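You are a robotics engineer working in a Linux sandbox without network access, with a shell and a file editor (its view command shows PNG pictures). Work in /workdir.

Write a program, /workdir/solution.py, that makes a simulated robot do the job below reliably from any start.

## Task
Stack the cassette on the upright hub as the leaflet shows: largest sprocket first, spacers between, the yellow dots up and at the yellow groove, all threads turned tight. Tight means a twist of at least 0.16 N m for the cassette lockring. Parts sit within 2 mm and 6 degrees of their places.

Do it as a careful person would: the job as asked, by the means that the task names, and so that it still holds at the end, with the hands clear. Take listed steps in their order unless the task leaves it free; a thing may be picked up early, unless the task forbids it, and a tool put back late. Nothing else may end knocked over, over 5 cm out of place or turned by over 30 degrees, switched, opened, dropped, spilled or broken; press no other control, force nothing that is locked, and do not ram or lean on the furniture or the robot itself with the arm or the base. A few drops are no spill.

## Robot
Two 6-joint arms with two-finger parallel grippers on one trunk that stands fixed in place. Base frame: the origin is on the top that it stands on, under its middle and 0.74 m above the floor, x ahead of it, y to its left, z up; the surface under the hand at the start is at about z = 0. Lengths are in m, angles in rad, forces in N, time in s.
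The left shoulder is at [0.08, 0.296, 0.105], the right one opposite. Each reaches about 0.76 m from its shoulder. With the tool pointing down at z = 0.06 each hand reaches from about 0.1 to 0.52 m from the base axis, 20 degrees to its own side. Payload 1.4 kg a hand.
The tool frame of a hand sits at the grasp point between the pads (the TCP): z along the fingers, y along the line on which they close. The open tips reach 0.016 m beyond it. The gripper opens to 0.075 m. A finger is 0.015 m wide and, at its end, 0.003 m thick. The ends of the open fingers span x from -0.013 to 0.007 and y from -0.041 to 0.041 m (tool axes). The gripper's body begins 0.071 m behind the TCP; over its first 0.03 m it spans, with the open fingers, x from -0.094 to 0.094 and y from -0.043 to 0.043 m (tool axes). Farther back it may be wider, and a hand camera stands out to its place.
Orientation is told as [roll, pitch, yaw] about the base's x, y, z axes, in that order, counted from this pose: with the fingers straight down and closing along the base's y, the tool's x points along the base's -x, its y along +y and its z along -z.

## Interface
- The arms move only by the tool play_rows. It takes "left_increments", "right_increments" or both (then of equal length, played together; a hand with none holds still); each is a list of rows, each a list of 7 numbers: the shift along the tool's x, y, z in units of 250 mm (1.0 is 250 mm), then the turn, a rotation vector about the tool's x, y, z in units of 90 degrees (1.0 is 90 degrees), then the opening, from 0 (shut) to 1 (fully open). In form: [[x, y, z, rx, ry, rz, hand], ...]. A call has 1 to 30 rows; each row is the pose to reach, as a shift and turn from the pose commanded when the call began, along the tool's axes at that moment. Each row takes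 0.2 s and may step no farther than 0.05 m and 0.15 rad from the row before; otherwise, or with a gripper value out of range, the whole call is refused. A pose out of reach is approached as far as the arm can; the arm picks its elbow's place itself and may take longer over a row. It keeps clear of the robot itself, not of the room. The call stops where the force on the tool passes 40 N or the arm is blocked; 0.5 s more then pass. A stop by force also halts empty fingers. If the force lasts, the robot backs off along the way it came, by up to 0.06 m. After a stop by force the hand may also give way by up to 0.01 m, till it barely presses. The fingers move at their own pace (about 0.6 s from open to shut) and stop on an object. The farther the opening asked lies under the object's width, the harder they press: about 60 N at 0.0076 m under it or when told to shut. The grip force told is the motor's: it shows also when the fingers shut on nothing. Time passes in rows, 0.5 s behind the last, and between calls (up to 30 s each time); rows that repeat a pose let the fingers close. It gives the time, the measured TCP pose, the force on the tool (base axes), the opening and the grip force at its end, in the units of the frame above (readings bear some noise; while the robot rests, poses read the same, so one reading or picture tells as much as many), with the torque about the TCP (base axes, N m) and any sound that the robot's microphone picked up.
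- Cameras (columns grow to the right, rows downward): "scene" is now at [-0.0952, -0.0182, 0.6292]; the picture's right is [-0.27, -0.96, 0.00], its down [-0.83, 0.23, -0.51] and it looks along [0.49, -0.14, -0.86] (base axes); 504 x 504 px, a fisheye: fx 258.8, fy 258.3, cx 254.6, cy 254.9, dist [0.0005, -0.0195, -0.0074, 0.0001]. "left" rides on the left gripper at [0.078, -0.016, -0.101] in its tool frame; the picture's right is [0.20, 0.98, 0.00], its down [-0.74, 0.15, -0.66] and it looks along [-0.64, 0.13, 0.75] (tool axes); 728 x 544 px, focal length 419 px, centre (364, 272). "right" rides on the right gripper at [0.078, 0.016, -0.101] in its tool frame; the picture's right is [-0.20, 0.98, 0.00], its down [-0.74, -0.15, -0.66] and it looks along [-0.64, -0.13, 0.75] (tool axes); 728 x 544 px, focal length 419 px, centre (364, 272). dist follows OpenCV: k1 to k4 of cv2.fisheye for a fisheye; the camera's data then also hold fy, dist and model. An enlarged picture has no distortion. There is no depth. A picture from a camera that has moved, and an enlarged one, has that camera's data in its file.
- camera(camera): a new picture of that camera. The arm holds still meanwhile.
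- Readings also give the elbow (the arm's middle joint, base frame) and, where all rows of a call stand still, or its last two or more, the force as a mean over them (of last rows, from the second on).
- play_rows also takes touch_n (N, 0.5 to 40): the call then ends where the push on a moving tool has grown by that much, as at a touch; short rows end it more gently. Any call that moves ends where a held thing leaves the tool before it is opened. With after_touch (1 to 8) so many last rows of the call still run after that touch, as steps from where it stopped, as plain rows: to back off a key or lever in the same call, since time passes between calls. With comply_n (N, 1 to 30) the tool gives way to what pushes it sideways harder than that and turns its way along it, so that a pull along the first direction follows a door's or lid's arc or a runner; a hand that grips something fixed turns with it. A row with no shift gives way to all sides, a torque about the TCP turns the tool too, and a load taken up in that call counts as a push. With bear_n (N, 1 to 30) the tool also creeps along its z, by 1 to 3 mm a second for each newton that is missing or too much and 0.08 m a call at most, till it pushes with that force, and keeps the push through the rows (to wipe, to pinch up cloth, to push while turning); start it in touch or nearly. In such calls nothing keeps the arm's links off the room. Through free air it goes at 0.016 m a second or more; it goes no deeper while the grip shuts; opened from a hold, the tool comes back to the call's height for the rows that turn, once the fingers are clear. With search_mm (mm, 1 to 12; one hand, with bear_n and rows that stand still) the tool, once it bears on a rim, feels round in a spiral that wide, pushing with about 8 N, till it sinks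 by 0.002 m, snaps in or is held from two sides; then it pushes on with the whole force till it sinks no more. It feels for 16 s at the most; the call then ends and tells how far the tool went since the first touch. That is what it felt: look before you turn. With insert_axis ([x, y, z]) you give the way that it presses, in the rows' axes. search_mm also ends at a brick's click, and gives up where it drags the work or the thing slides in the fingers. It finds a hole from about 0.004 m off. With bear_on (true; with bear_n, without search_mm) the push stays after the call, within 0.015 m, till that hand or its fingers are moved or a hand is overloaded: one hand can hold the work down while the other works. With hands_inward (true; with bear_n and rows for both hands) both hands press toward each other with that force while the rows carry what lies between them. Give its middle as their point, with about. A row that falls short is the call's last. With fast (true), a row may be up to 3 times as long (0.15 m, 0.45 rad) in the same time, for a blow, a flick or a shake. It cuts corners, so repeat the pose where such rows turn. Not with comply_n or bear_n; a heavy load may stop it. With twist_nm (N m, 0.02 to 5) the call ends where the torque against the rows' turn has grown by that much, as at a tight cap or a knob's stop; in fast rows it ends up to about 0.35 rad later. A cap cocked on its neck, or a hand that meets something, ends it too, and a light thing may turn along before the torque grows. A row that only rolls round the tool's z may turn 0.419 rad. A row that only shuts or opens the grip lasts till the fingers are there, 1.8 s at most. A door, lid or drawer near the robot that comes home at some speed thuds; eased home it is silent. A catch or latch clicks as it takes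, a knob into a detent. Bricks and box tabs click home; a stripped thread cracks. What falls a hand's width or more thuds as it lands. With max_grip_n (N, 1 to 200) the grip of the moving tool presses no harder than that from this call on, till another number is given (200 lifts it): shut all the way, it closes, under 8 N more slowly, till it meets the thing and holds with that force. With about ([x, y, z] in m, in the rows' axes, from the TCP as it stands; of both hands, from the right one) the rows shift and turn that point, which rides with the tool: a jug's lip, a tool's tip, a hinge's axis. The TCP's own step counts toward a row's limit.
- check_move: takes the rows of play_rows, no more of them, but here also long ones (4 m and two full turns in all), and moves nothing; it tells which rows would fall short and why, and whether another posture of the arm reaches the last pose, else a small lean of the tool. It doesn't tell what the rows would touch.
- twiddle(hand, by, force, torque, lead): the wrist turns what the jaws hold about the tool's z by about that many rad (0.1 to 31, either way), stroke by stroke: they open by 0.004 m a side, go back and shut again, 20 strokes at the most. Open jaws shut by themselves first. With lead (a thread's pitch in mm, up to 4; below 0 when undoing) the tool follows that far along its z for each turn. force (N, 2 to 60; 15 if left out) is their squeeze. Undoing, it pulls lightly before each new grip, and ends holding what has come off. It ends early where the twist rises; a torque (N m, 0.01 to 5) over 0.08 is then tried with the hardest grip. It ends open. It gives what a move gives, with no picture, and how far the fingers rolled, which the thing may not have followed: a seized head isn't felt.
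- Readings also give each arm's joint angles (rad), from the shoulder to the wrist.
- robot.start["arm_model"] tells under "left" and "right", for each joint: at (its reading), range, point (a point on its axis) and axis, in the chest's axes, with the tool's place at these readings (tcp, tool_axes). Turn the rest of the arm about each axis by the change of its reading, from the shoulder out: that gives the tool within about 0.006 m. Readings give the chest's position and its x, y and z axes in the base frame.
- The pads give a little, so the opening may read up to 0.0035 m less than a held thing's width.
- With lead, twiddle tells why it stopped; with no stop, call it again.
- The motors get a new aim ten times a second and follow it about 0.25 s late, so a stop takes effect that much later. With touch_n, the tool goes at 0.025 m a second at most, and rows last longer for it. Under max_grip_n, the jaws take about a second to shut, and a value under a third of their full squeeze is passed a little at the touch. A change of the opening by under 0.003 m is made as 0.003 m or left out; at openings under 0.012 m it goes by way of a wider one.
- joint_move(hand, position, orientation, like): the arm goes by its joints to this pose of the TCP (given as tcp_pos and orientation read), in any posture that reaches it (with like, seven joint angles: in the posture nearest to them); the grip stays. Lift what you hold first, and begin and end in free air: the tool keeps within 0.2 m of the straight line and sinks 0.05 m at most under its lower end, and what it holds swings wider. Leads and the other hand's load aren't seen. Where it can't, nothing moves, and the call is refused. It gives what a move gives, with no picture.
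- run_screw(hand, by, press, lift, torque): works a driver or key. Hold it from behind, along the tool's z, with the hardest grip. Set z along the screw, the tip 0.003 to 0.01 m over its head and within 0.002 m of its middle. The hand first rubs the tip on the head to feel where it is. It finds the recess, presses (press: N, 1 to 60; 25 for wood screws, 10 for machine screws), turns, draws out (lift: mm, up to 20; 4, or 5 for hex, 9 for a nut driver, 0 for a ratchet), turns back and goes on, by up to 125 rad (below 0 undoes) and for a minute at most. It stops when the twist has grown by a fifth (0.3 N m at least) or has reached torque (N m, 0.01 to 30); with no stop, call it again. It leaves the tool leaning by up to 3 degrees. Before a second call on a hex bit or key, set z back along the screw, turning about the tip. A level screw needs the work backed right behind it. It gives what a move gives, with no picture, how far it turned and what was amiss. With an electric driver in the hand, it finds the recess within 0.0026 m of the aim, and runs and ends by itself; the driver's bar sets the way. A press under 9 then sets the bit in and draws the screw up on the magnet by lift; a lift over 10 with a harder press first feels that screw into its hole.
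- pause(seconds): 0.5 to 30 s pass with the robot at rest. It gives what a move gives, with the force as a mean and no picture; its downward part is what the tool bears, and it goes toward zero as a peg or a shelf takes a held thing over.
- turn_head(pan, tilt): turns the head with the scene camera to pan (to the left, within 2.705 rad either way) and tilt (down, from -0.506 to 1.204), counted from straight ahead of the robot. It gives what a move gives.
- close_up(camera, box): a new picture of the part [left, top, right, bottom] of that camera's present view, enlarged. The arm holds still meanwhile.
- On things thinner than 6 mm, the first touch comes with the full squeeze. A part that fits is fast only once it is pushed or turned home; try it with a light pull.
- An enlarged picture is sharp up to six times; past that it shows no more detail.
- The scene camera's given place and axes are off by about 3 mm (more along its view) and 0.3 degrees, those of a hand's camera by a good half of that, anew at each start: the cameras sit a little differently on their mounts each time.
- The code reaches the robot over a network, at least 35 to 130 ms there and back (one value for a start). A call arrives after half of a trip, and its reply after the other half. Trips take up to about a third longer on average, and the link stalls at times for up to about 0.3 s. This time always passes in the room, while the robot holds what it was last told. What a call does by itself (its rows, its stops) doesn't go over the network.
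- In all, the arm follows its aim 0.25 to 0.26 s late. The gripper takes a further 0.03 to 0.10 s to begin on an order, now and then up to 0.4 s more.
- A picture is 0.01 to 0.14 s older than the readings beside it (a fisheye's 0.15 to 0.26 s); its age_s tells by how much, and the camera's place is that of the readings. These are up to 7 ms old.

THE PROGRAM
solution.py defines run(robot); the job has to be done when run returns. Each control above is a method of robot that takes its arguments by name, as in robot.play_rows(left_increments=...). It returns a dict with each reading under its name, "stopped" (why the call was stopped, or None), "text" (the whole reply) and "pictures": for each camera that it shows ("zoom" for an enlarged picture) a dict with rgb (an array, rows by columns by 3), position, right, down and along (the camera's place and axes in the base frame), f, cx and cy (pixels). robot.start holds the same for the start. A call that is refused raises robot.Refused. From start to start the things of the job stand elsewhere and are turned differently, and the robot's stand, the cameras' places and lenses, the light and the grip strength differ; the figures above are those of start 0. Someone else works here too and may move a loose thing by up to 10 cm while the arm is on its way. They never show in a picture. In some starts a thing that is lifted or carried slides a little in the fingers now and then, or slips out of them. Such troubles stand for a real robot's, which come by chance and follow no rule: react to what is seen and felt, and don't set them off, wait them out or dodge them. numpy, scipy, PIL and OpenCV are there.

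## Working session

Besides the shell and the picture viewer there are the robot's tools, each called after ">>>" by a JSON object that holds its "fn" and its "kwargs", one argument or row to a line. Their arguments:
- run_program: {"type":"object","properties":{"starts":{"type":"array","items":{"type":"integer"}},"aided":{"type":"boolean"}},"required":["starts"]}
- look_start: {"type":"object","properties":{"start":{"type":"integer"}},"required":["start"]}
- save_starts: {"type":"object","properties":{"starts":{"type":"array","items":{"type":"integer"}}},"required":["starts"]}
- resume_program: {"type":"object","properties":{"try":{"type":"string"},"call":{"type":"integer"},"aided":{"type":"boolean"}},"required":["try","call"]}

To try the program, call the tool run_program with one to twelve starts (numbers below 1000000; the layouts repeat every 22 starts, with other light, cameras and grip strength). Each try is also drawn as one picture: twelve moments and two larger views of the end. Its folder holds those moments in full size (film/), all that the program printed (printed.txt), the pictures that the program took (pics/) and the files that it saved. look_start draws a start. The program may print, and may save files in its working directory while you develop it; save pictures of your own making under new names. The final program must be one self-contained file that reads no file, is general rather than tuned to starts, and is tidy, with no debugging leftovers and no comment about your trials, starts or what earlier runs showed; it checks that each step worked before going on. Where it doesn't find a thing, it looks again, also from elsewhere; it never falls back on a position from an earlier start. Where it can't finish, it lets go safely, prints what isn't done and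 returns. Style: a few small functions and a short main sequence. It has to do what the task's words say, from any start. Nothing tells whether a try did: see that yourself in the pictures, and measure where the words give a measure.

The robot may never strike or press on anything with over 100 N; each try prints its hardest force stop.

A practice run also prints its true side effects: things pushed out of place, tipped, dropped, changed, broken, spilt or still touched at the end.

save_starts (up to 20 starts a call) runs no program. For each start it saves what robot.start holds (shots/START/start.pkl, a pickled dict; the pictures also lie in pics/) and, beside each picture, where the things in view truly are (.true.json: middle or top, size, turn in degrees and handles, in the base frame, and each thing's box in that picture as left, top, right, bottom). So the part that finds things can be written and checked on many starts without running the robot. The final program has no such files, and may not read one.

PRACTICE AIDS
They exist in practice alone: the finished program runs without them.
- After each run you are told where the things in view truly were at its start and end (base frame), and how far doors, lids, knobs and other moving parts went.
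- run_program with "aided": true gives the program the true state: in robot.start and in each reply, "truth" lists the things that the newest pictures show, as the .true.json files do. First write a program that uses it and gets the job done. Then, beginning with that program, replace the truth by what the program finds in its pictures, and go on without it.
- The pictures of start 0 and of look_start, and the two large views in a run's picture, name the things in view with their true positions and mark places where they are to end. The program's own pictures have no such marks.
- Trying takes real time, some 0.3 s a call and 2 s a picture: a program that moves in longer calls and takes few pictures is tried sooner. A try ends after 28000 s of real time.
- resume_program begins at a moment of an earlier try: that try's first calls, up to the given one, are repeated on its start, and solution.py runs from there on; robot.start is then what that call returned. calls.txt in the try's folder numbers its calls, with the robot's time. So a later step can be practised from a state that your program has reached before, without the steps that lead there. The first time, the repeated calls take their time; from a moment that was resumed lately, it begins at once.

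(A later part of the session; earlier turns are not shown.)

```bash
cd /workdir && cat src/j_loose.py src/k_job.py
```

```text
# ---------------------------------------------------------------- a part that has gone astray

SEARCH_CELL = 0.002
SEARCH_GRID = np.stack(grid(np.arange(0.1, 0.6, 0.09), np.arange(-0.68, 0.56, 0.09), 0), -1)
LOW_TILT, STEEP_TILT = 0.9, 1.3


def resting_poses(part, place, steepest):
    """Ways in which a part may lie or lean there."""
    count = np.arange((30 + 6 * part.teeth) * (steepest / LOW_TILT) ** 4)
    tilts = steepest * (count / len(count)) ** 0.7
    return lifted(pose(place), part.radius * np.sin(tilts)) @ twist(np.c_[0 * polar(1, tilts), polar(tilts, 2.4 * count)])


def likely_poses(view, part, place, steepest):
    """For each way of resting: how well the picture near the place shows the part's ring of teeth, and in which pose."""
    ahead, span = place + part.radius / 2 * Z - view.place[:3, 3], np.arange(-64, 64) * SEARCH_CELL
    distance, ahead, across = norm(ahead), unit(ahead), unit(np.cross(ahead, X))
    screen = pose(view.place[:3, 3], np.c_[across, np.cross(ahead, across), ahead])
    shifts = np.stack(np.meshgrid(span, span, 0, indexing="ij"), -1)[:, :, 0]
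    spots, around = view.pixels(apply(screen, shifts + distance * Z)), np.arange(0, 2 * np.pi, 0.001 / part.radius)
    shade = sample(view.tint("light" if part.teeth else part.model[0][0]), spots)[..., 0]
    ripple = shade - ndimage.gaussian_filter(shade, 2)
    spectrum = fft.fft2(view.shows(spots) * ripple / (ndimage.gaussian_filter(abs(ripple), 2) + 0.015))
    near, poses = abs(shifts).max(-1) < 0.05, inv(screen) @ resting_poses(part, place, steepest)
    for T in poses[abs(poses[:, 2, 2]) > 0.3]:
        ring, pattern = apply(T, polar(0.96 * part.radius - 0.0005, around)), np.zeros(shade.shape, np.complex64)
        cells = np.rint(ring[:, :2] / ring[:, 2:] * distance / SEARCH_CELL).astype(int)
        np.add.at(pattern, tuple(cells.T % len(span)), np.exp(-1j * part.teeth * (around - np.pi / 2)))
        match = fft.ifft2(spectrum * fft.fft2(pattern).conj()) * near
        cell = best(abs(match) if part.teeth else match.real)
        aside = twist(np.r_[0 * Z, np.cross(Z, shifts[cell]) / distance])
        yield abs(match[cell]), screen @ aside @ T @ turn(Z, np.angle(match[cell]) / max(part.teeth, 1))


def head_views(bench):
    for middle in np.stack(grid((0.145, 0.325, 0.505), np.arange(-0.635, 0.56, 0.18), 0), -1):
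        yield bench.look(middle, 0.34), SEARCH_GRID[norm(SEARCH_GRID - middle, axis=1) < 0.09]


def hand_view(arm, middle, toward, reach):
    """A view and the places in it within reach of the middle, unless the hand can't get there."""
    with contextlib.suppress(Trouble):
        arm.other.park()
        arm.travel(arm.vantage(middle, toward, 0.2 + 0.6 * reach), FULL_OPENING)
        view, places = arm.look(), SEARCH_GRID[norm((SEARCH_GRID - middle)[:, :2], axis=1) < reach]
        yield view, places[view.shows(view.pixels(places))]


def hidden_views(bench):
    """Of the places that rack and hub hide from the head."""
    middles = (bench.rack @ pose(0.13 * X))[:3, 3], bench.hub[:3, 3] * (1.4, 1.4, 0)
    for arm, middle in itertools.product(bench.arms, middles):
        yield from hand_view(arm, middle, direction(arm, middle, 0, 1.3) + RANDOM.normal(0, 0.15, 3), 0.25)


def sighting(bench, part, views, steepest, least_share):
    """The pose in which the part's rim fits one of the views best, leaving out the places where parts belong; or None."""
    homes = [bench.board @ other.peg for other in bench.parts[bench.parts.index(part):] if other.peg is not None]
    homes += [bench.slot(part)] if part in bench.racked else []
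    homes = np.array(homes + [lifted(bench.hub, other.seat) for other in bench.parts])[:, :3, 3]

    def astray(view, T):
        return norm(np.cross(homes - T[:3, 3], unit(view.place[:3, 3] - T[:3, 3])), axis=1).min() > 0.012

    found = [(score, T, view) for view, places in views for place in places
             for score, T in likely_poses(view, part, place, steepest) if astray(view, T)]
    found = sorted(found, key=lambda candidate: -candidate[0])[:12]
    fits = [(view.find(part.rim, part.rim, T, 0.004, [0.006] * 3 + [0.08, 0.08, 0.02]), view) for _, T, view in found]
    fits = [(fit, view) for fit, view in fits if fit.share > least_share and astray(view, fit.place)]
    if not fits:
        return None
    fit, view = max(fits, key=lambda candidate: candidate[0].share)
    T = by_face(view, part, fit.place) if part.teeth else fit.place
    on_board = (abs(inv(bench.board) @ T)[:2, 3] < BOARD_HALF).all()
    least = part.radius * norm(T[:2, 2]) + 0.001 + 0.007 * part.threaded + RACK_FLOOR * on_board
    return view.at_height(T, least) if T[2, 3] < least + 0.008 else T


def find_loose(bench, part):
    """The pose of a part that lies anywhere but in its place, or None."""
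    for views in [head_views] + [hidden_views] * part.taken:
        T = sighting(bench, part, views(bench), LOW_TILT, 0.56 if part.teeth else 0.7)
        if T is not None:
            return T
    return None


def find_leaning(bench, part):
    """A sprocket that leans on the next one in the rack mirrors the mat and shows poorly, so the hands look from many sides."""
    middle = (bench.slot((bench.racked or [part])[0]) @ pose(-0.03 * Z))[:3, 3]
    for arm in np.repeat(RANDOM.permutation(bench.arms), 4):
        toward = bench.rack[:3, :3] @ polar(1, RANDOM.uniform(-1.6, 1.6)) + RANDOM.uniform(0.7, 2) * Z
        T = sighting(bench, part, hand_view(arm, middle, toward, 0.13), STEEP_TILT, 0.45)
        if T is not None:
            return T
    return None


def plan_free_pinch(bench, arms, part):
    """An arm and a pinch anywhere round a sprocket that leans steeply, high up if it can be; or None."""
    grips = turn(Z, (0, np.pi))[:, None, None, None] @ pinches(part)
    tools, value = part.loose @ grips, []
    for arm in arms:
        room = least_room(arm, [tools, part.loose @ drawn_back(part, grips), lifted(tools, 0.03)], PINCH_OPENING, part.name)
        value.append(worth(room) + 0.05 * (tools @ pose(0.016 * Z))[..., 2, 3] - 0.003 * SKEWS[:, None, None] ** 2)
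    chosen = best(np.array(value))
    return (arms[chosen[0]], grips[chosen[1:]]) if np.max(value) > 0 else None


def fetch_leaning(bench, part):
    arm, grip = plan_free_pinch(bench, bench.arms, part)
    arm.other.park()
    face = part.loose[:3, 2] * np.sign(part.loose[2, 2])
    arm.travel(arm.vantage(part.loose[:3, 3], face, 0.1 + 1.6 * part.radius, 0.4, part.loose @ grip), FULL_OPENING)
    part.loose = spot_flat(arm, part, part.loose, 0.025)
    plan = plan_free_pinch(bench, [arm], part)
    if not plan:
        raise Trouble(f"no hand can pinch {part.name}")
    pinch(arm, part, part.loose, plan[1])
    lift_out(arm, part, plan[1])


def catch_rim(arm, part, T):
    """Grips with the fingertips pressed on the bench, and softly, since a hard grip would ride over the rim."""
    arm.move(lifted(T, 0.008), 0.01)
    arm.settle(lifted(T, 0.008))
    arm.move(lifted(arm.aim, -0.012), 0.005, rest=1)
    arm.follow([arm.aim] * 6, 0, max_grip_n=25)
    if not part.fits(arm.width):
        raise Trouble(f"the fingers have missed {part.name}")


def prop_on_rack(bench, arm, part, place, grip):
    """A grip on the very rim doesn't last, but it serves to lay a large sprocket with one side on the rack."""
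    ends = moved(place, RANDOM.uniform(-0.3, 0.3, (20000, 3)) * (1, 1, 0))
    discs = carried(ends, np.array([(0, 0, 0, part.radius)]))
    on_edge = abs(Solid(bench.rack, [*RACK_HALF, 1]).gap(discs) + 0.024) < 0.004
    ends, on_rails = ends[on_edge], Solid(bench.rack, [*RAILS_HALF, 1]).gap(discs[on_edge]) < 0
    ways = lifted(place + np.multiply.outer(np.arange(5) / 4, ends - place), 0.044)
    rooms = [solid.gap(carried(ways, part.balls())) for name, solid in bench.obstacles() if name != part.name]
    room = np.minimum(np.min(rooms, (0, 1)), least_room(arm, ways @ grip, part.span + 0.01, part.name))
    chosen = np.argmax(np.minimum(room, 0.004) - 0.01 * norm((ends - place)[:, :3, 3], axis=1))
    down = lifted(ends[chosen], max((0.032 if on_rails[chosen] else 0.016) - place[2, 3], 0))
    catch_rim(arm, part, place @ grip)
    arm.follow(np.array([lifted(place, 0.02), ways[0, 0], *line(*ways[::4, chosen], 0.045), down, down]) @ grip)
    let_go(arm, 0.02)


def offer(bench, giver):
    """Holds the part out and has the other hand look at it; gives its pose and the grip for that hand."""
    part, taker = giver.part, giver.other
    for _ in range(4):
        taker.park()
        place, grip = plan_hand_over(bench, giver)
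        giver.travel(place @ giver.hold)
        toward = free_face(giver.hold) * place[:3, 2] - 0.5 * (place @ grip)[:3, 2]
        taker.travel(taker.vantage(place[:3, 3], toward, 0.1 + 1.6 * part.radius, 0.3, place @ grip), FULL_OPENING)
        seen = spot_flat(taker, part, giver.held, 0.025)
        turned = pose(axes=(inv(seen) @ giver.held)[:3, :3])
        if norm(untwist(turned)) < 0.2:
            return seen, grip
        giver.hold = turned @ giver.hold
    raise Trouble(f"the dot of {part.name} is not found")


def hand_over(bench, giver):
    part, taker = giver.part, giver.other
    seen, grip = offer(bench, giver)
    if is_pinch(grip):
        pinch(taker, part, seen, grip)
    else:
        taker.travel(seen @ clear_of(part, grip), part.span + 0.008)
        seen = spot_flat(taker, part, seen, 0.012)
        approach(taker, part, seen, grip)
        grip_edges(taker, part, seen @ grip)
    taker.take(part, grip, giver.way_back[::-1] @ grip)
    away, giver.part = giver.held @ clear_of(part, giver.hold), None
    giver.relax()
    giver.grip(min(giver.width + PINCH_OPENING, FULL_OPENING))
    with contextlib.suppress(Trouble):
        giver.move(away, 0.008)
        giver.park()


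# ---------------------------------------------------------------- the job

def draw_back(arm):
    """Opens the fingers and takes them out of whatever they are at."""
    arm.part = None
    arm.play([arm.aim] * 2, np.clip(arm.width + 0.012, PINCH_OPENING, FULL_OPENING))
    if not arm.parked():
        arm.play(line(arm.aim, arm.aim @ pose(-0.04 * Z), 0.01))


def start_over(bench, part):
    """Draws the empty hands back, and looks where things are now."""
    for arm in bench.arms:
        draw_back(arm)
    bench.survey()
    part.loose = find_loose(bench, part)
    if part.loose is None and part.taken and part.peg is None:
        part.loose = find_leaning(bench, part)


def off_axis(bench, arm):
    return norm((arm.held - bench.hub)[:2, 3])


def lift_off(bench, arm):
    """Takes the held part straight up, if it is at the hub."""
    if off_axis(bench, arm) < 0.03 and height_over(arm, bench.hub) < HOVER:
        arm.move(lifted(arm.aim, HOVER + PUSH - height_over(arm, bench.hub)), 0.005)
    arm.other.park()


def clear_hands(bench):
    """Parks both arms; one of them may have to wait for the other."""
    with contextlib.suppress(Trouble):
        bench.arms[1].park()
    for arm in bench.arms:
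        arm.park()


def pick_up(bench, part):
    if part.peg is None and part.loose is None:
        fetch_racked(bench, part)
    elif part.peg is None and abs(part.loose[2, 2]) < np.cos(0.5) and plan_free_pinch(bench, bench.arms, part):
        fetch_leaning(bench, part)
    else:
        fetch_flat(bench, part)


def fetch(bench, part):
    retry(10 if part.taken else 5, lambda: pick_up(bench, part), lambda: start_over(bench, part))


def holder(bench):
    return next(arm for arm in bench.arms if arm.part)


def ready_holder(bench):
    """The arm that holds the part, once it does so in a grip that suits the hub."""
    for _ in range(4):
        arm = holder(bench)
        if arm.part.dot_known and room_at_hub(bench, arm, arm.part, arm.hold) > 0:
            return arm
        retry(3, lambda: hand_over(bench, arm), lambda: draw_back(arm.other))
    raise Trouble(f"no hand gets a grip on {holder(bench).part.name} that suits the hub")


def put_on(bench, part):
    step = put_on_pinched if part.peg is None else start_thread if part.threaded else put_on_by_edge
    retry(4 if part.peg is None else 6, lambda: step(bench, ready_holder(bench)), lambda: lift_off(bench, holder(bench)))
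    arm = holder(bench)
    if part.threaded:
        return tighten(bench, arm)
    with contextlib.suppress(Trouble):
        (leave_pinched if part.peg is None else leave_edges)(bench, arm)


def is_home(bench, part):
    """Whether the part is in its place; one that was left at the hub and lies nowhere else is rubbed home."""
    at_hub = min(off_axis(bench, arm) for arm in bench.arms) < 0.1
    bench.stacked.append(part)
    for _ in range(4):
        clear_hands(bench)
        if at_hub and is_seated(bench, part):
            return True
        part.loose = find_loose(bench, part)
        if part.loose is not None or part.threaded or not at_hub:
            break
        with contextlib.suppress(Trouble):
            rub_home(bench, part)
    bench.stacked.remove(part)
    return False


def stack(bench, part):
    for _ in range(3):
        with contextlib.suppress(Dropped):
            fetch(bench, part)
            put_on(bench, part)
        if is_home(bench, part):
            return
    raise Trouble(f"{part.name} does not stay in its place on the hub")


def prepare(bench):
    for arm in bench.arms:
        arm.find_fingers()
        arm.rise()
        arm.find_fingers()
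    bench.survey()
    for arm in bench.arms[::-1]:
        arm.other.park()
        arm.find_fingers()
        calibrate(bench, arm)


def put_back(bench, arm):
    lift_off(bench, arm)
    arm.travel(arm.way_back[0] @ arm.hold)
    arm.follow(np.repeat(arm.lag @ arm.way_back @ arm.hold, 2, 0))


def give_up(bench, trouble):
    """Puts back what a hand holds, takes the hands away and tells what is missing."""
    for arm in bench.arms:
        with contextlib.suppress(Trouble, Dropped):
            if arm.part:
                put_back(bench, arm)
        draw_back(arm)
    print(f"Stopped: {trouble}. Not done: {bench.parts[len(bench.stacked)].name} and all that comes after it.")


def run(robot):
    bench = Bench(robot)
    try:
        prepare(bench)
        for part in bench.parts:
            stack(bench, part)
        print("The cassette is stacked and the lockring is tight.")
    except Exception as trouble:
        give_up(bench, trouble)
```

```bash
cd /workdir && cat src/b_arm.py src/i_hub.py
```

```text
# ---------------------------------------------------------------- an arm

FULL_OPENING = 0.075
ROW_UNITS = np.repeat([0.25, np.pi / 2], 3)
NO_ERROR, ERROR_SPREAD = np.zeros(9), np.r_[np.radians([1, 0.4, 0.4, 1, 1, 5]), 0.01, 0.01, 0.01]
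PARKED = {"left": (1.8, -0.3, 1.5, 0.5, 0, 0), "right": (-2.0, 0.2, 1.1, 0.6, 0, 0)}
WRIST_SLACK = np.array([0, 0, 0, 0.06, 0.086, 0])
TRUNK = Solid(pose(0.035 * X) @ turn(Y, -0.37), [0, 0, 0.7], 0.034)
OUT_OF_SIGHT = (-2.45, 1.0, 0.6, -1.0, 0, 0)
SHOULDER_BALLS, FINGER_BALLS = 2, len(finger_balls(0))


class Arm:
    """Takes and gives true poses: the readings are corrected by joint offsets and a shift of the base."""

    def __init__(self, robot, hand, obstacles):
        self.robot, self.hand, self.obstacles = robot, hand, obstacles
        self.side = 1 if hand == "left" else -1
        self.base = np.array([0.06, 0.3 * self.side, 0.105])
        self.error = NO_ERROR
        self.reply = robot.start
        self.told = self.reading
        self.opening = min(self.width, FULL_OPENING)
        self.part, self.hold, self.span, self.way_back = None, np.eye(4), 0.0, None
        self.other, self.barred = None, []
        self.picture, self.mount, self.clearest = None, None, -1.0

    def find_fingers(self):
        """The fingertips show where the hand's camera truly sits; the clearest picture of them counts."""
        self.picture = self.robot.camera(camera=self.hand)["pictures"][self.hand]
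        view, model, T = View(self.picture), finger_model(self.width), self.reading
        starts = view.ranked(model, T, moved(T, RANDOM.normal(0, 0.0025, (6000, 3))), 0.0005)[:12]
        fit = best_fit(view.fit(model, start, [0.002] * 3 + [0.0001, 0.0001, 0.003], T) for start in starts)
        if fit.share > self.clearest:
            self.mount, self.clearest = pose(-(inv(T) @ fit.place)[:3, 3]) @ inv(T) @ camera_pose(self.picture), fit.share

    @property
    def reading(self):
        axes = Rotation.from_euler("xyz", self.reply[self.hand + "_orientation"]).as_matrix()
        return pose(self.reply[self.hand + "_tcp_pos"], axes) @ DOWN

    @property
    def width(self):
        return self.reply[self.hand + "_gripper_width"]

    @property
    def tool(self):
        return self.corrected(self.reading)

    @property
    def aim(self):
        return self.corrected(self.told)

    @property
    def held(self):
        """The pose of the part in the hand; hold is the tool's pose in that part's frame."""
        return self.tool @ inv(self.hold)

    @property
    def lag(self):
        return self.aim @ inv(self.tool)

    def forward(self, q):
        return links(self.base + self.error[6:], q + self.error[:6])[-1]

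    def inverse(self, T):
        return joints(self.base + self.error[6:], T) - self.error[:6]

    def corrected(self, reading):
        return self.forward(joints(self.base, reading))

    def balls(self, q, width, error):
        """The balls round upper arm, forearm with wrist, camera, and hand with fingers."""
        upper, fore, wrist, tool = links(self.base + error[6:], q + error[:6])
        return (carried(upper, UPPER_BALLS), np.concatenate([carried(fore, FORE_BALLS), carried(wrist, WRIST_BALLS)], -2),
                carried(tool, camera_balls(self.side)), carried(tool, np.r_[HAND_BALLS, finger_balls(width)]))

    def body(self, error):
        return np.concatenate(self.balls(self.inverse(self.tool), max(self.width, self.opening), error))

    def load(self, q):
        """The balls round the held part, if there is one."""
        return [carried(self.forward(q) @ inv(self.hold), self.part.balls())] if self.part else []

    def room_to_robot(self, q, width, load):
        """The robot keeps clear of itself by its readings, so the arm's errors don't count here."""
        upper, fore, camera, grip = self.balls(q, width, NO_ERROR)
        grip = np.concatenate([grip, *load], -2)
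        plate, whole = Solid(pose(self.base * (1, 1, 0)), [0.034, 0.093, 0.049]), np.concatenate([upper, fore, camera, grip], -2)
        gaps = [TRUNK.gap(whole), post(self.other.base, 0.06, 0, 0.14).gap(whole), norm(fore[:, -1, :2] - self.base[:2], axis=-1) - 0.08]
        for balls, margin in ((camera, 0.002), (grip, 0.011)):
            gaps += [plate.gap(balls) - margin, gap_between(balls, upper) - margin]
        return np.min(gaps, 0)

    def room(self, q, width=None, near=()):
        """The least distance to anything, with 0.1 rad to a joint's end counting as 0.02 m.

        The fingers may touch the obstacles that are named in near."""
        q, width = np.asarray(q), width or max(self.width, self.opening)
        play = np.minimum(q - LOW, HIGH - q)
        inside = (play + WRIST_SLACK).min(-1) > 0
        room = np.where(inside, 0.005 + np.maximum(0.15 * play, 0.05 * play).min(-1), -0.01)
        if not inside.any():
            return room
        q = q[inside]
        load = [] if near else self.load(q)
        whole = np.concatenate([*self.balls(q, width, self.error), *load], -2)[:, SHOULDER_BALLS:]
        spare_reach = (UPPER_ARM + FOREARM) / 8 * (q[:, 2] - BEND) ** 2
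        gaps = [room[inside], spare_reach, self.room_to_robot(q, width, load)]
        gaps += [0.06 * norm(q - barred, axis=-1) for barred in self.barred]
        gaps += [solid.gap(whole[:, :-FINGER_BALLS] if name in near else whole) for name, solid in self.obstacles()]
        if not near:
            other, as_read = self.other, np.concatenate(self.balls(q, width, NO_ERROR), -2)
            gaps.append(gap_between(whole, np.concatenate([other.body(other.error), *other.load(other.inverse(other.tool))])) - 0.015)
            gaps.append(gap_between(as_read, other.body(NO_ERROR)) - 0.005)
        room[inside] = np.min(gaps, 0)
        return room

    def reachable(self, poses):
        """The joint angles for the poses; where the wrist can't bend that far, the tool leans outward."""
        for _ in range(6):
            q = self.inverse(poses)
            excess = np.maximum(q[:, 3] - HIGH[3] + 0.004, 0)
            poses = pose(poses[:, :3, 3]) @ twist(np.c_[0 * q[:, :3], polar(excess / 2, q[:, 0] - np.pi / 2)]) @ pose(axes=poses[:, :3, :3])
        return q

    def rows(self, poses, opening):
        steps = untwist(inv(self.told) @ poses) / ROW_UNITS
        return {self.hand + "_increments": [[*map(float, step), float(opening / FULL_OPENING)] for step in steps]}

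    def play(self, poses, opening=None, **options):
        """Moves through the poses; gives the reason if it ended early."""
        self.opening = self.opening if opening is None else opening
        poses = links(self.base, self.reachable(np.array([*line(self.aim, poses[0], 0.048, 0.145)[:-1], *poses])))[-1]
        for i in range(0, len(poses), 30):
            try:
                self.reply = self.robot.play_rows(**self.rows(poses[i:i + 30], self.opening), **options)
                reason = self.reply["stopped"] or "out of reach" * ("out of reach" in self.reply["text"])
            except self.robot.Refused:
                self.reply, reason = self.robot.pause(seconds=0.5), "refused"
            self.told = poses[i:i + 30][-1]
            if reason:
                self.aim_anew()
                return reason
        return ""

    def aim_anew(self):
        """After a call that ended early, the commanded pose is set to the measured one."""
        self.told = self.reading
        if "now the measured" not in self.reply["text"]:
            with contextlib.suppress(self.robot.Refused):
                self.reply = self.robot.joint_move(hand=self.hand, position=self.reply[self.hand + "_tcp_pos"],
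                                                   orientation=self.reply[self.hand + "_orientation"])

    def follow(self, poses, opening=None, **options):
        reason = self.play(poses, opening, **options)
        if self.part and ("left the tool" in reason or self.width < max(self.span - 0.005, 0.0002)):
            self.part = None
            raise Dropped
        if reason:
            self.barred.append(self.inverse(self.tool))
            raise Trouble(f"the {self.hand} arm was held up")

    def move(self, T, step=0.02, opening=None, rest=0):
        self.follow([*line(self.aim, T, step)] + [T] * rest, opening)

    def grip(self, opening):
        self.follow([self.aim] * 2, opening, max_grip_n=200)

    def take(self, part, hold, way):
        """Notes the part that the tool has taken out by that way."""
        self.part, self.hold, self.span, self.way_back = part, hold, self.width, way[::-1] @ inv(hold)
        part.taken, part.loose = True, None

    def relax(self):
        """Aims at where the tool is, so that it stops pushing."""
        self.move(self.tool)

    def settle(self, T, across=0.001, height=0.0006):
        """Aims beyond T by what the soft joints fall short of it; since they stick and slip, that may take some tries."""
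        for _ in range(8):
            miss = untwist(inv(self.tool) @ T)
            if (abs(T - self.tool)[:3, 3] < (across, across, height)).all() and norm(miss[3:]) < 0.015:
                return
            if norm((self.tool - self.aim)[:3, 3] / (0.013, 0.013, 0.022)) > 1:
                raise Trouble(f"the {self.hand} hand touches something")
            self.move(self.aim @ twist(0.8 * miss), 0.01)

    def clear_ways(self, starts, ends, tight):
        """Which straight ways in joint space keep their distance; near the tight places less of it will do."""
        clear = np.ones(len(starts), bool)
        for parts in ((0.25, 0.5, 0.75, 1), np.arange(1, 32, 2) / 32, np.arange(1, 64, 2) / 64):
            q = starts[clear, None] + (ends - starts)[clear, None] * np.array(parts)[:, None]
            need = np.min([room - 0.003 + 0.04 * norm(q - place, axis=-1) for place, room in tight], 0)
            clear[clear] = (self.room(q) > np.minimum(0.018, need)).all(-1)
            if not clear.any():
                break
        return clear

    def route(self, start, goal):
        """Grows ways from both ends till two of them can be joined."""
        tight, trees = [(end, self.room(end)) for end in (start, goal)], ([[start]], [[goal]])
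        tried = np.zeros((0, 0), bool)
        for _ in range(40):
            tips = [np.array([way[-1] for way in tree]) for tree in trees]
            lengths = [np.array([norm(np.diff(way, axis=0), axis=1).sum() for way in tree]) for tree in trees]
            cost = np.add.outer(*lengths) + norm(tips[0][:, None] - tips[1], axis=-1)
            tried = np.pad(tried, [(0, now - before) for now, before in zip(cost.shape, tried.shape)])
            cost = np.where(tried, np.inf, cost * RANDOM.uniform(1, 1.3, cost.shape))
            i, j = np.unravel_index(np.argsort(cost, None)[:80], cost.shape)
            tried[i, j] = True
            for k in np.flatnonzero(self.clear_ways(tips[0][i], tips[1][j], tight)):
                return trees[0][i[k]] + trees[1][j[k]][::-1]
            for tree, own, far in zip(trees, tips, (goal, start)):
                parents, spread = RANDOM.integers(len(tree), size=60), RANDOM.uniform(0.1, 0.7, (60, 1))
                vias = own[parents] + RANDOM.uniform(0, 0.4, (60, 1)) * (far - own[parents])
                vias += spread * (RANDOM.normal(size=(60, 6)) - [0, 0.7, 0, 0, 0, 0])
                tree += [tree[parents[k]] + [vias[k]] for k in np.flatnonzero(self.clear_ways(own[parents], vias, tight))]
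        raise Trouble(f"the {self.hand} arm finds no free way")

    def travel(self, T, opening=None):
        """Goes to T round the obstacles."""
        self.opening = self.opening if opening is None else opening
        way = self.route(self.inverse(self.aim), self.inverse(T))
        poses = []
        for a, b in zip(way, way[1:]):
            if norm(b - a) > 1e-6:
                fine = self.forward(np.linspace(a, b, 101))
                steps = untwist(inv(fine[:-1]) @ fine[1:])
                rows = np.maximum(norm(steps[:, :3], axis=1) / 0.046, norm(steps[:, 3:], axis=1) / 0.14).max() * 100
                poses += [*self.forward(np.linspace(a, b, int(rows) + 2)[1:]), self.forward(b)]
        self.follow(poses or [T])

    def rise(self):
        """Takes the fingers straight up, leaning the hand outward so that the wrist can follow."""
        T, parts = self.aim, np.arange(1, 9) / 8
        across = turn(Z, self.inverse(T)[0])[:3, 1]
        self.follow(pose(T[:3, 3] + np.outer(parts, 0.16 * Z)) @ turn(across, -0.8 * parts) @ pose(axes=T[:3, :3]))

    def parked(self, posture=None):
        return self.inverse(self.aim)[0] * self.side > abs((posture or PARKED[self.hand])[0]) - 0.2

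    def park(self, posture=None):
        if not self.parked(posture):
            self.travel(self.forward(np.array(posture or PARKED[self.hand])))

    def look(self, point=None, size=None):
        """A picture from the hand's camera, enlarged to a square of that size round the point."""
        if point is None:
            picture = self.robot.camera(camera=self.hand)["pictures"][self.hand]
        else:
            picture = enlarge(self.robot, self.hand, self.picture, self.tool @ self.mount, point, size)
        axes = self.reading[:3, :3].T @ camera_pose(picture)[:3, :3]
        return View(picture, self.tool @ pose(self.mount[:3, 3], axes))

    def vantage(self, point, toward, distance, spread=0.2, near=None):
        """A free tool pose from which the camera sees the point between the fingers, from about the direction toward."""
        n = 6000
        away = unit(unit(toward) + RANDOM.normal(0, spread, (n, 3)))
        far = distance * RANDOM.uniform(0.85, 1.5, n)
        aside = turn(Y, RANDOM.uniform(-0.08, 0.08, n)) @ turn(X, RANDOM.uniform(-0.32, -0.18, n))
        across = unit(np.cross(away, RANDOM.normal(size=(n, 3))))
        cameras = pose(point + away * far[:, None], np.stack([across, np.cross(across, away), -away], -1)) @ aside
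        tools = cameras @ inv(self.mount)
        q = self.inverse(tools)
        room = self.room(q)
        near = self.inverse(self.aim if near is None else near)
        cost = norm(away - unit(toward), axis=1) + 0.5 * far / distance + 0.15 * norm(q - near, axis=1)
        sight = np.r_[point, 0] + np.c_[away * far[:, None], np.zeros(n)][:, None] * np.linspace(0.15, 1, 8)[:, None]
        cost += 40 * np.maximum(0.04 - room, 0) + 30 * np.maximum(0.05 - gap_between(sight, self.other.body(self.other.error)[:-FINGER_BALLS]), 0)
        if room[cost.argmin()] < 0.015:
            raise Trouble(f"the {self.hand} camera can't get there")
        return tools[cost.argmin()]


# ---------------------------------------------------------------- putting a part on the hub

PUSH, ON_RIM, ASTRIDE = 0.006, 0.0006, 0.038


def wiggle(arm, goal, radius, dither, circles):
    """Takes the held part to goal while it circles and turns to and fro, since it sticks under a plain push."""
    share = np.arange(1, 10 * circles + 1) / (10 * circles)
    start, angle = arm.aim @ inv(arm.hold), 2 * np.pi * circles * share
    way = start @ twist(np.outer(np.minimum(share * circles, 1), untwist(inv(start) @ goal)))
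    radii = radius * np.sqrt(abs(np.sin(np.pi * share)))
    arm.follow(way @ pose(polar(radii, angle)) @ turn(Z, dither * np.sin(2 * angle)) @ arm.hold)


def height_over(arm, hub):
    return (inv(hub) @ arm.held)[2, 3]


def lower(arm, hub, height):
    """Takes the held part down the hub's axis, and takes up the soft joints' lag on the way."""
    for above in (0.009, 0.005, 0.002, 0):
        arm.move(arm.lag @ lifted(hub, height + above) @ arm.hold, 0.006, rest=1)


def slip_on(arm, hub, depth):
    """Works the held part down the hub to that depth; gives the height that it got to.

    While the part rests on the hub's rim, the circles grow and are kept round the middle."""
    height, stuck = 0.003, 0
    lower(arm, hub, height)
    lag, push = arm.lag, PUSH
    while height > depth and stuck < (1 if height < min(depth + 0.006, -0.004) else 4):
        wiggle(arm, lag @ lifted(hub, height - push), 0.001 * (1 + stuck), 0.025 + 0.008 * stuck, 1 + stuck)
        before, height = height, height_over(arm, hub)
        stuck, on_rim = 0 if height < before - 0.002 else stuck + 1, height > -0.001
        lag, push = moved(lag, (hub - arm.held)[:3, 3] * (on_rim, on_rim, 0)), PUSH - 0.002 * on_rim
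    return height


def find_hub_again(bench, view):
    model = bench.hub_model()
    fit = view.find(model, model, bench.hub, 0.012, [0.004] * 3 + [0.02] * 3)
    if fit.share < 0.28:
        raise Trouble("the hub is not seen")
    return fit.place


def watchers(bench, idle):
    """Ways to look at the hub: from the head and, if it finds a place for that, from the idle hand."""
    top = bench.hub[:3, 3]
    try:
        idle.travel(idle.vantage(top, direction(idle, top, 0, 0.85), 0.3, 0.35))
        error = bench.hub @ inv(find_hub_again(bench, idle.look(top - 0.02 * Z, 0.17)))
    except Trouble:
        idle.park()
        return [bench.look]

    def look(point, size):
        view = idle.look(point, size)
        return View(view.picture, error @ view.place)
    return [bench.look, look]


def seen_pinch(arm, looks, guess, height_doubt):
    """The hold as the watchers see it; each of them is in doubt about the distance."""
    part, firmness, pull = arm.part, np.diag(np.array([0.01, 0.01, height_doubt, 0.1, 0.1, 0.1]) ** -2), np.zeros(6)
    for look in looks:
        view = look(guess[:3, 3], 2 * part.radius + 0.05)
        fit = view.find(part.model, part.model, guess, 0.02, [0.003] * 3 + [0.05, 0.05, 0.04])
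        if fit.share > 0.4:
            depth = np.r_[0.01 * (inv(guess) @ view.place)[:3, 3], 0, 0, 0]
            weight = inv(inv(fit.firmness) + np.outer(depth, depth) + np.diag(np.repeat([0.0003, 0.005], 3) ** 2))
            firmness, pull = firmness + weight, pull + weight @ untwist(inv(guess) @ by_dot(view, part, fit.place, guess, 2))
    if not pull.any():
        raise Trouble(f"{part.name} is not seen in the hand")
    return inv(guess @ twist(np.linalg.solve(firmness, pull))) @ arm.tool


def swung_pinch(arm, looks):
    """The hold of a sprocket that has swung round the fingertips."""
    part, tips = arm.part, pose((arm.hold @ pose(0.012 * Z))[:3, 3])
    guesses, found = arm.held @ tips @ turn(Z, np.arange(-1.6, 1.6, 0.1)) @ inv(tips), []
    for look in looks:
        view = look((arm.held @ tips)[:3, 3], 4 * part.radius)
        found += [(view, view.find(part.rim, part.rim, guess, 0.012, [0.003] * 3 + [0.05] * 3), guess) for guess in guesses]
    view, fit, guess = max(found, key=lambda candidate: candidate[1].share)
    if fit.share < 0.4:
        raise Trouble(f"{part.name} is not seen in the hand")
    return inv(by_dot(view, part, view.at_height(fit.place, guess[2, 3]), guess, 4)) @ arm.tool


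def put_on_pinched(bench, arm):
    """The hand's own camera sees a pinched sprocket edge on, so the other cameras line it up."""
    part, hub = arm.part, bench.hub
    arm.travel(lifted(hub, HIGH_HOVER) @ arm.hold)
    looks = watchers(bench, arm.other)
    arm.move(arm.lag @ lifted(hub, 0.02) @ arm.hold, rest=2)
    try:
        arm.hold = seen_pinch(arm, looks, arm.held, 0.003)
    except Trouble:
        arm.move(lifted(arm.aim, HIGH_HOVER - 0.02), rest=2)
        arm.hold = swung_pinch(arm, looks)
        raise
    for _ in range(4):
        if slip_on(arm, hub, part.seat + 0.005) < -0.007:
            return
        arm.move(lifted(arm.aim, PUSH / 2), rest=2)
        arm.hold = seen_pinch(arm, looks, lifted(arm.held, ON_RIM - height_over(arm, hub)), 0.0005)
        arm.move(lifted(arm.aim, 0.014), 0.005)
    raise Trouble(f"{part.name} does not go on the hub")


def leave_pinched(bench, arm):
    """Lets the sprocket slide down the last bit, and draws the fingers off it by the roomiest way."""
    part, down, arm.part = arm.part, level(arm.held), None
    arm.follow(lifted(down, np.array([0.002, 0.004, 0.004])) @ arm.hold, 0.012)
    ways = lifted(down, 0.004) @ drawn_back(part, arm.hold, np.array([0, 0.4, -0.4, 0.8, -0.8]))
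    arm.move(ways[least_room(arm, [ways], 0.012, "hub").argmax()], 0.006)


def line_up(bench, arm):
    """Goes over the hub and looks at it and the held part with the hand's camera; gives the hub's pose."""
    part = arm.part
    arm.travel(lifted(bench.hub, HOVER + 0.006 * part.threaded) @ arm.hold)
    view = arm.look(bench.hub[:3, 3] + 0.008 * Z, 0.11)
    held = view.find(part.mark, part.model, arm.held, 0.005, [0.002] * 3 + [0.04, 0.04, 0.06])
    if held.share < 0.35:
        raise Trouble(f"{part.name} is not seen in the hand")
    unturned = turn(Z, 0 if part.teeth else heading(inv(held.place) @ arm.held))
    arm.hold = inv(held.place @ unturned) @ arm.tool
    return find_hub_again(bench, view)


def feel_rim(arm, hub):
    """The height that the held part reads when it is set down beside the middle, on the hub's rim."""
    lower(arm, moved(hub, 0.004 * X), 0.004)
    arm.move(lifted(arm.aim, -0.003 - PUSH), 0.003, rest=1)
    height = height_over(arm, hub)
    arm.move(lifted(arm.aim, 0.014), 0.005)
    return height


def let_go(arm, rise):
    arm.part = None
    arm.relax()
    arm.grip(min(arm.width + 0.01, FULL_OPENING))
    arm.move(lifted(arm.aim, rise), 0.008)


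def put_on_by_edge(bench, arm):
    part, hub = arm.part, line_up(bench, arm)
    rim = feel_rim(arm, hub) if part.seat > -0.008 else ON_RIM
    on = rim - np.clip(-0.4 * part.seat, 0.0013, 0.0045)
    if slip_on(arm, hub, min(on, rim + part.seat)) > on:
        raise Trouble(f"{part.name} does not go on the hub")


def leave_edges(bench, arm):
    let_go(arm, 0.012 - arm.part.seat)


def is_seated(bench, part):
    """Whether the head sees the part lie level in its place; its height follows from its being on the hub's axis."""
    guess, model = lifted(bench.hub, part.seat), beside_hub(part.model, -part.seat)
    view = bench.look(guess[:3, 3], 2 * part.radius + 0.05)
    fit = view.find(model, model, guess, 0.008, [0.002] * 3 + [0.03, 0.03, 0.02])
    sight, off = fit.place[:3, 3] - view.place[:3, 3], (fit.place - guess)[:3, 3]
    height = off[2] - sight[2] * (off[:2] @ sight[:2]) / (sight[:2] @ sight[:2])
    return fit.share > 0.35 and height < 0.0025 and fit.place[2, 2] > np.cos(0.09)


def rub_home(bench, part):
    """Rubs a part that hangs on the hub with a fingertip on each side of the hub."""
    grips = edge_grip(*grid(AROUND, LEANS), 0)
    poses = [lifted(bench.hub, height) @ grips for height in (HOVER + 0.006, part.seat)]
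    rooms = np.array([least_room(arm, poses, ASTRIDE, "hub") for arm in bench.arms])
    hand, grip = best(rooms + RANDOM.uniform(0, 0.003, len(grips)) - 0.03 * abs(grips[:, 2, 0] + 0.4))
    arm = bench.arms[hand]
    arm.hold = grips[grip]
    arm.travel(lifted(bench.hub, HOVER) @ arm.hold, ASTRIDE)
    slip_on(arm, find_hub_again(bench, arm.look(bench.hub[:3, 3], 0.11)), part.seat)
    lift_off(bench, arm)


# ---------------------------------------------------------------- the lockring

ON_THREAD, LEAD, TIGHT = 0.008, 0.00106, 0.35


def stroke(bench, arm):
    """Turns the held lockring clockwise as far as the hand can go; tells whether the twist has stopped it."""
    span = free_turn(room_at_hub(bench, arm, arm.part, turn(Z, -STROKE) @ arm.hold))
    angles = np.linspace(0, span, int(span / 0.05) + 2)[1:]
    way = lifted(arm.aim @ inv(arm.hold), -angles * LEAD / (2 * np.pi)) @ turn(Z, -angles)
    reason = arm.play(way @ arm.hold, twist_nm=TIGHT)
    if reason and "torque" not in reason:
        raise Trouble("the hand was held up at the lockring")
    return bool(reason)


def turn_back(arm, hub, hold, height):
    angles = np.linspace(heading(inv(hub) @ arm.aim @ inv(hold)), 0, 20)
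    arm.follow(lifted(hub, height) @ turn(Z, angles) @ hold)


def start_thread(bench, arm):
    """Presses the lockring on the hub, gives it a first turn, and pulls to feel whether the thread has taken it."""
    hub = line_up(bench, arm)
    lower(arm, hub, ON_THREAD + 0.0025)
    wiggle(arm, arm.lag @ lifted(hub, ON_THREAD - 0.004), 0.001, 0, 1)
    if stroke(bench, arm):
        turn_back(arm, hub, arm.hold, ON_THREAD)
        raise Trouble("the lockring jams on its thread")
    low = arm.tool
    arm.move(lifted(arm.aim, (low - arm.aim)[2, 3] + 0.007), 0.003, rest=1)
    if (arm.tool - low)[2, 3] > 0.003:
        raise Trouble("the lockring does not catch its thread")
    arm.move(low, 0.003)


def tighten(bench, arm):
    """Stroke by stroke, till the twist has stopped two in a row; the fingers grip high, clear of the sprocket below."""
    part, hold, stops = arm.part, lifted(arm.hold, 0.0018), 0
    ring = pose(arm.held[:3, 3], bench.hub[:3, :3])
    for _ in range(60):
        with contextlib.suppress(Trouble):
            let_go(arm, 0.003)
            if stops == 2:
                return arm.move(lifted(arm.aim, 0.02), 0.008)
            turn_back(arm, ring, hold, 0.003)
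            ring = level(spot_flat(arm, part, ring, 0.008))
            arm.move(ring @ hold, 0.004)
            grip_edges(arm, part, ring @ hold)
            arm.part, arm.hold, arm.barred = part, inv(ring) @ arm.tool, []
            stops = stops + 1 if stroke(bench, arm) else 0
    raise Trouble("the lockring does not get tight")
```

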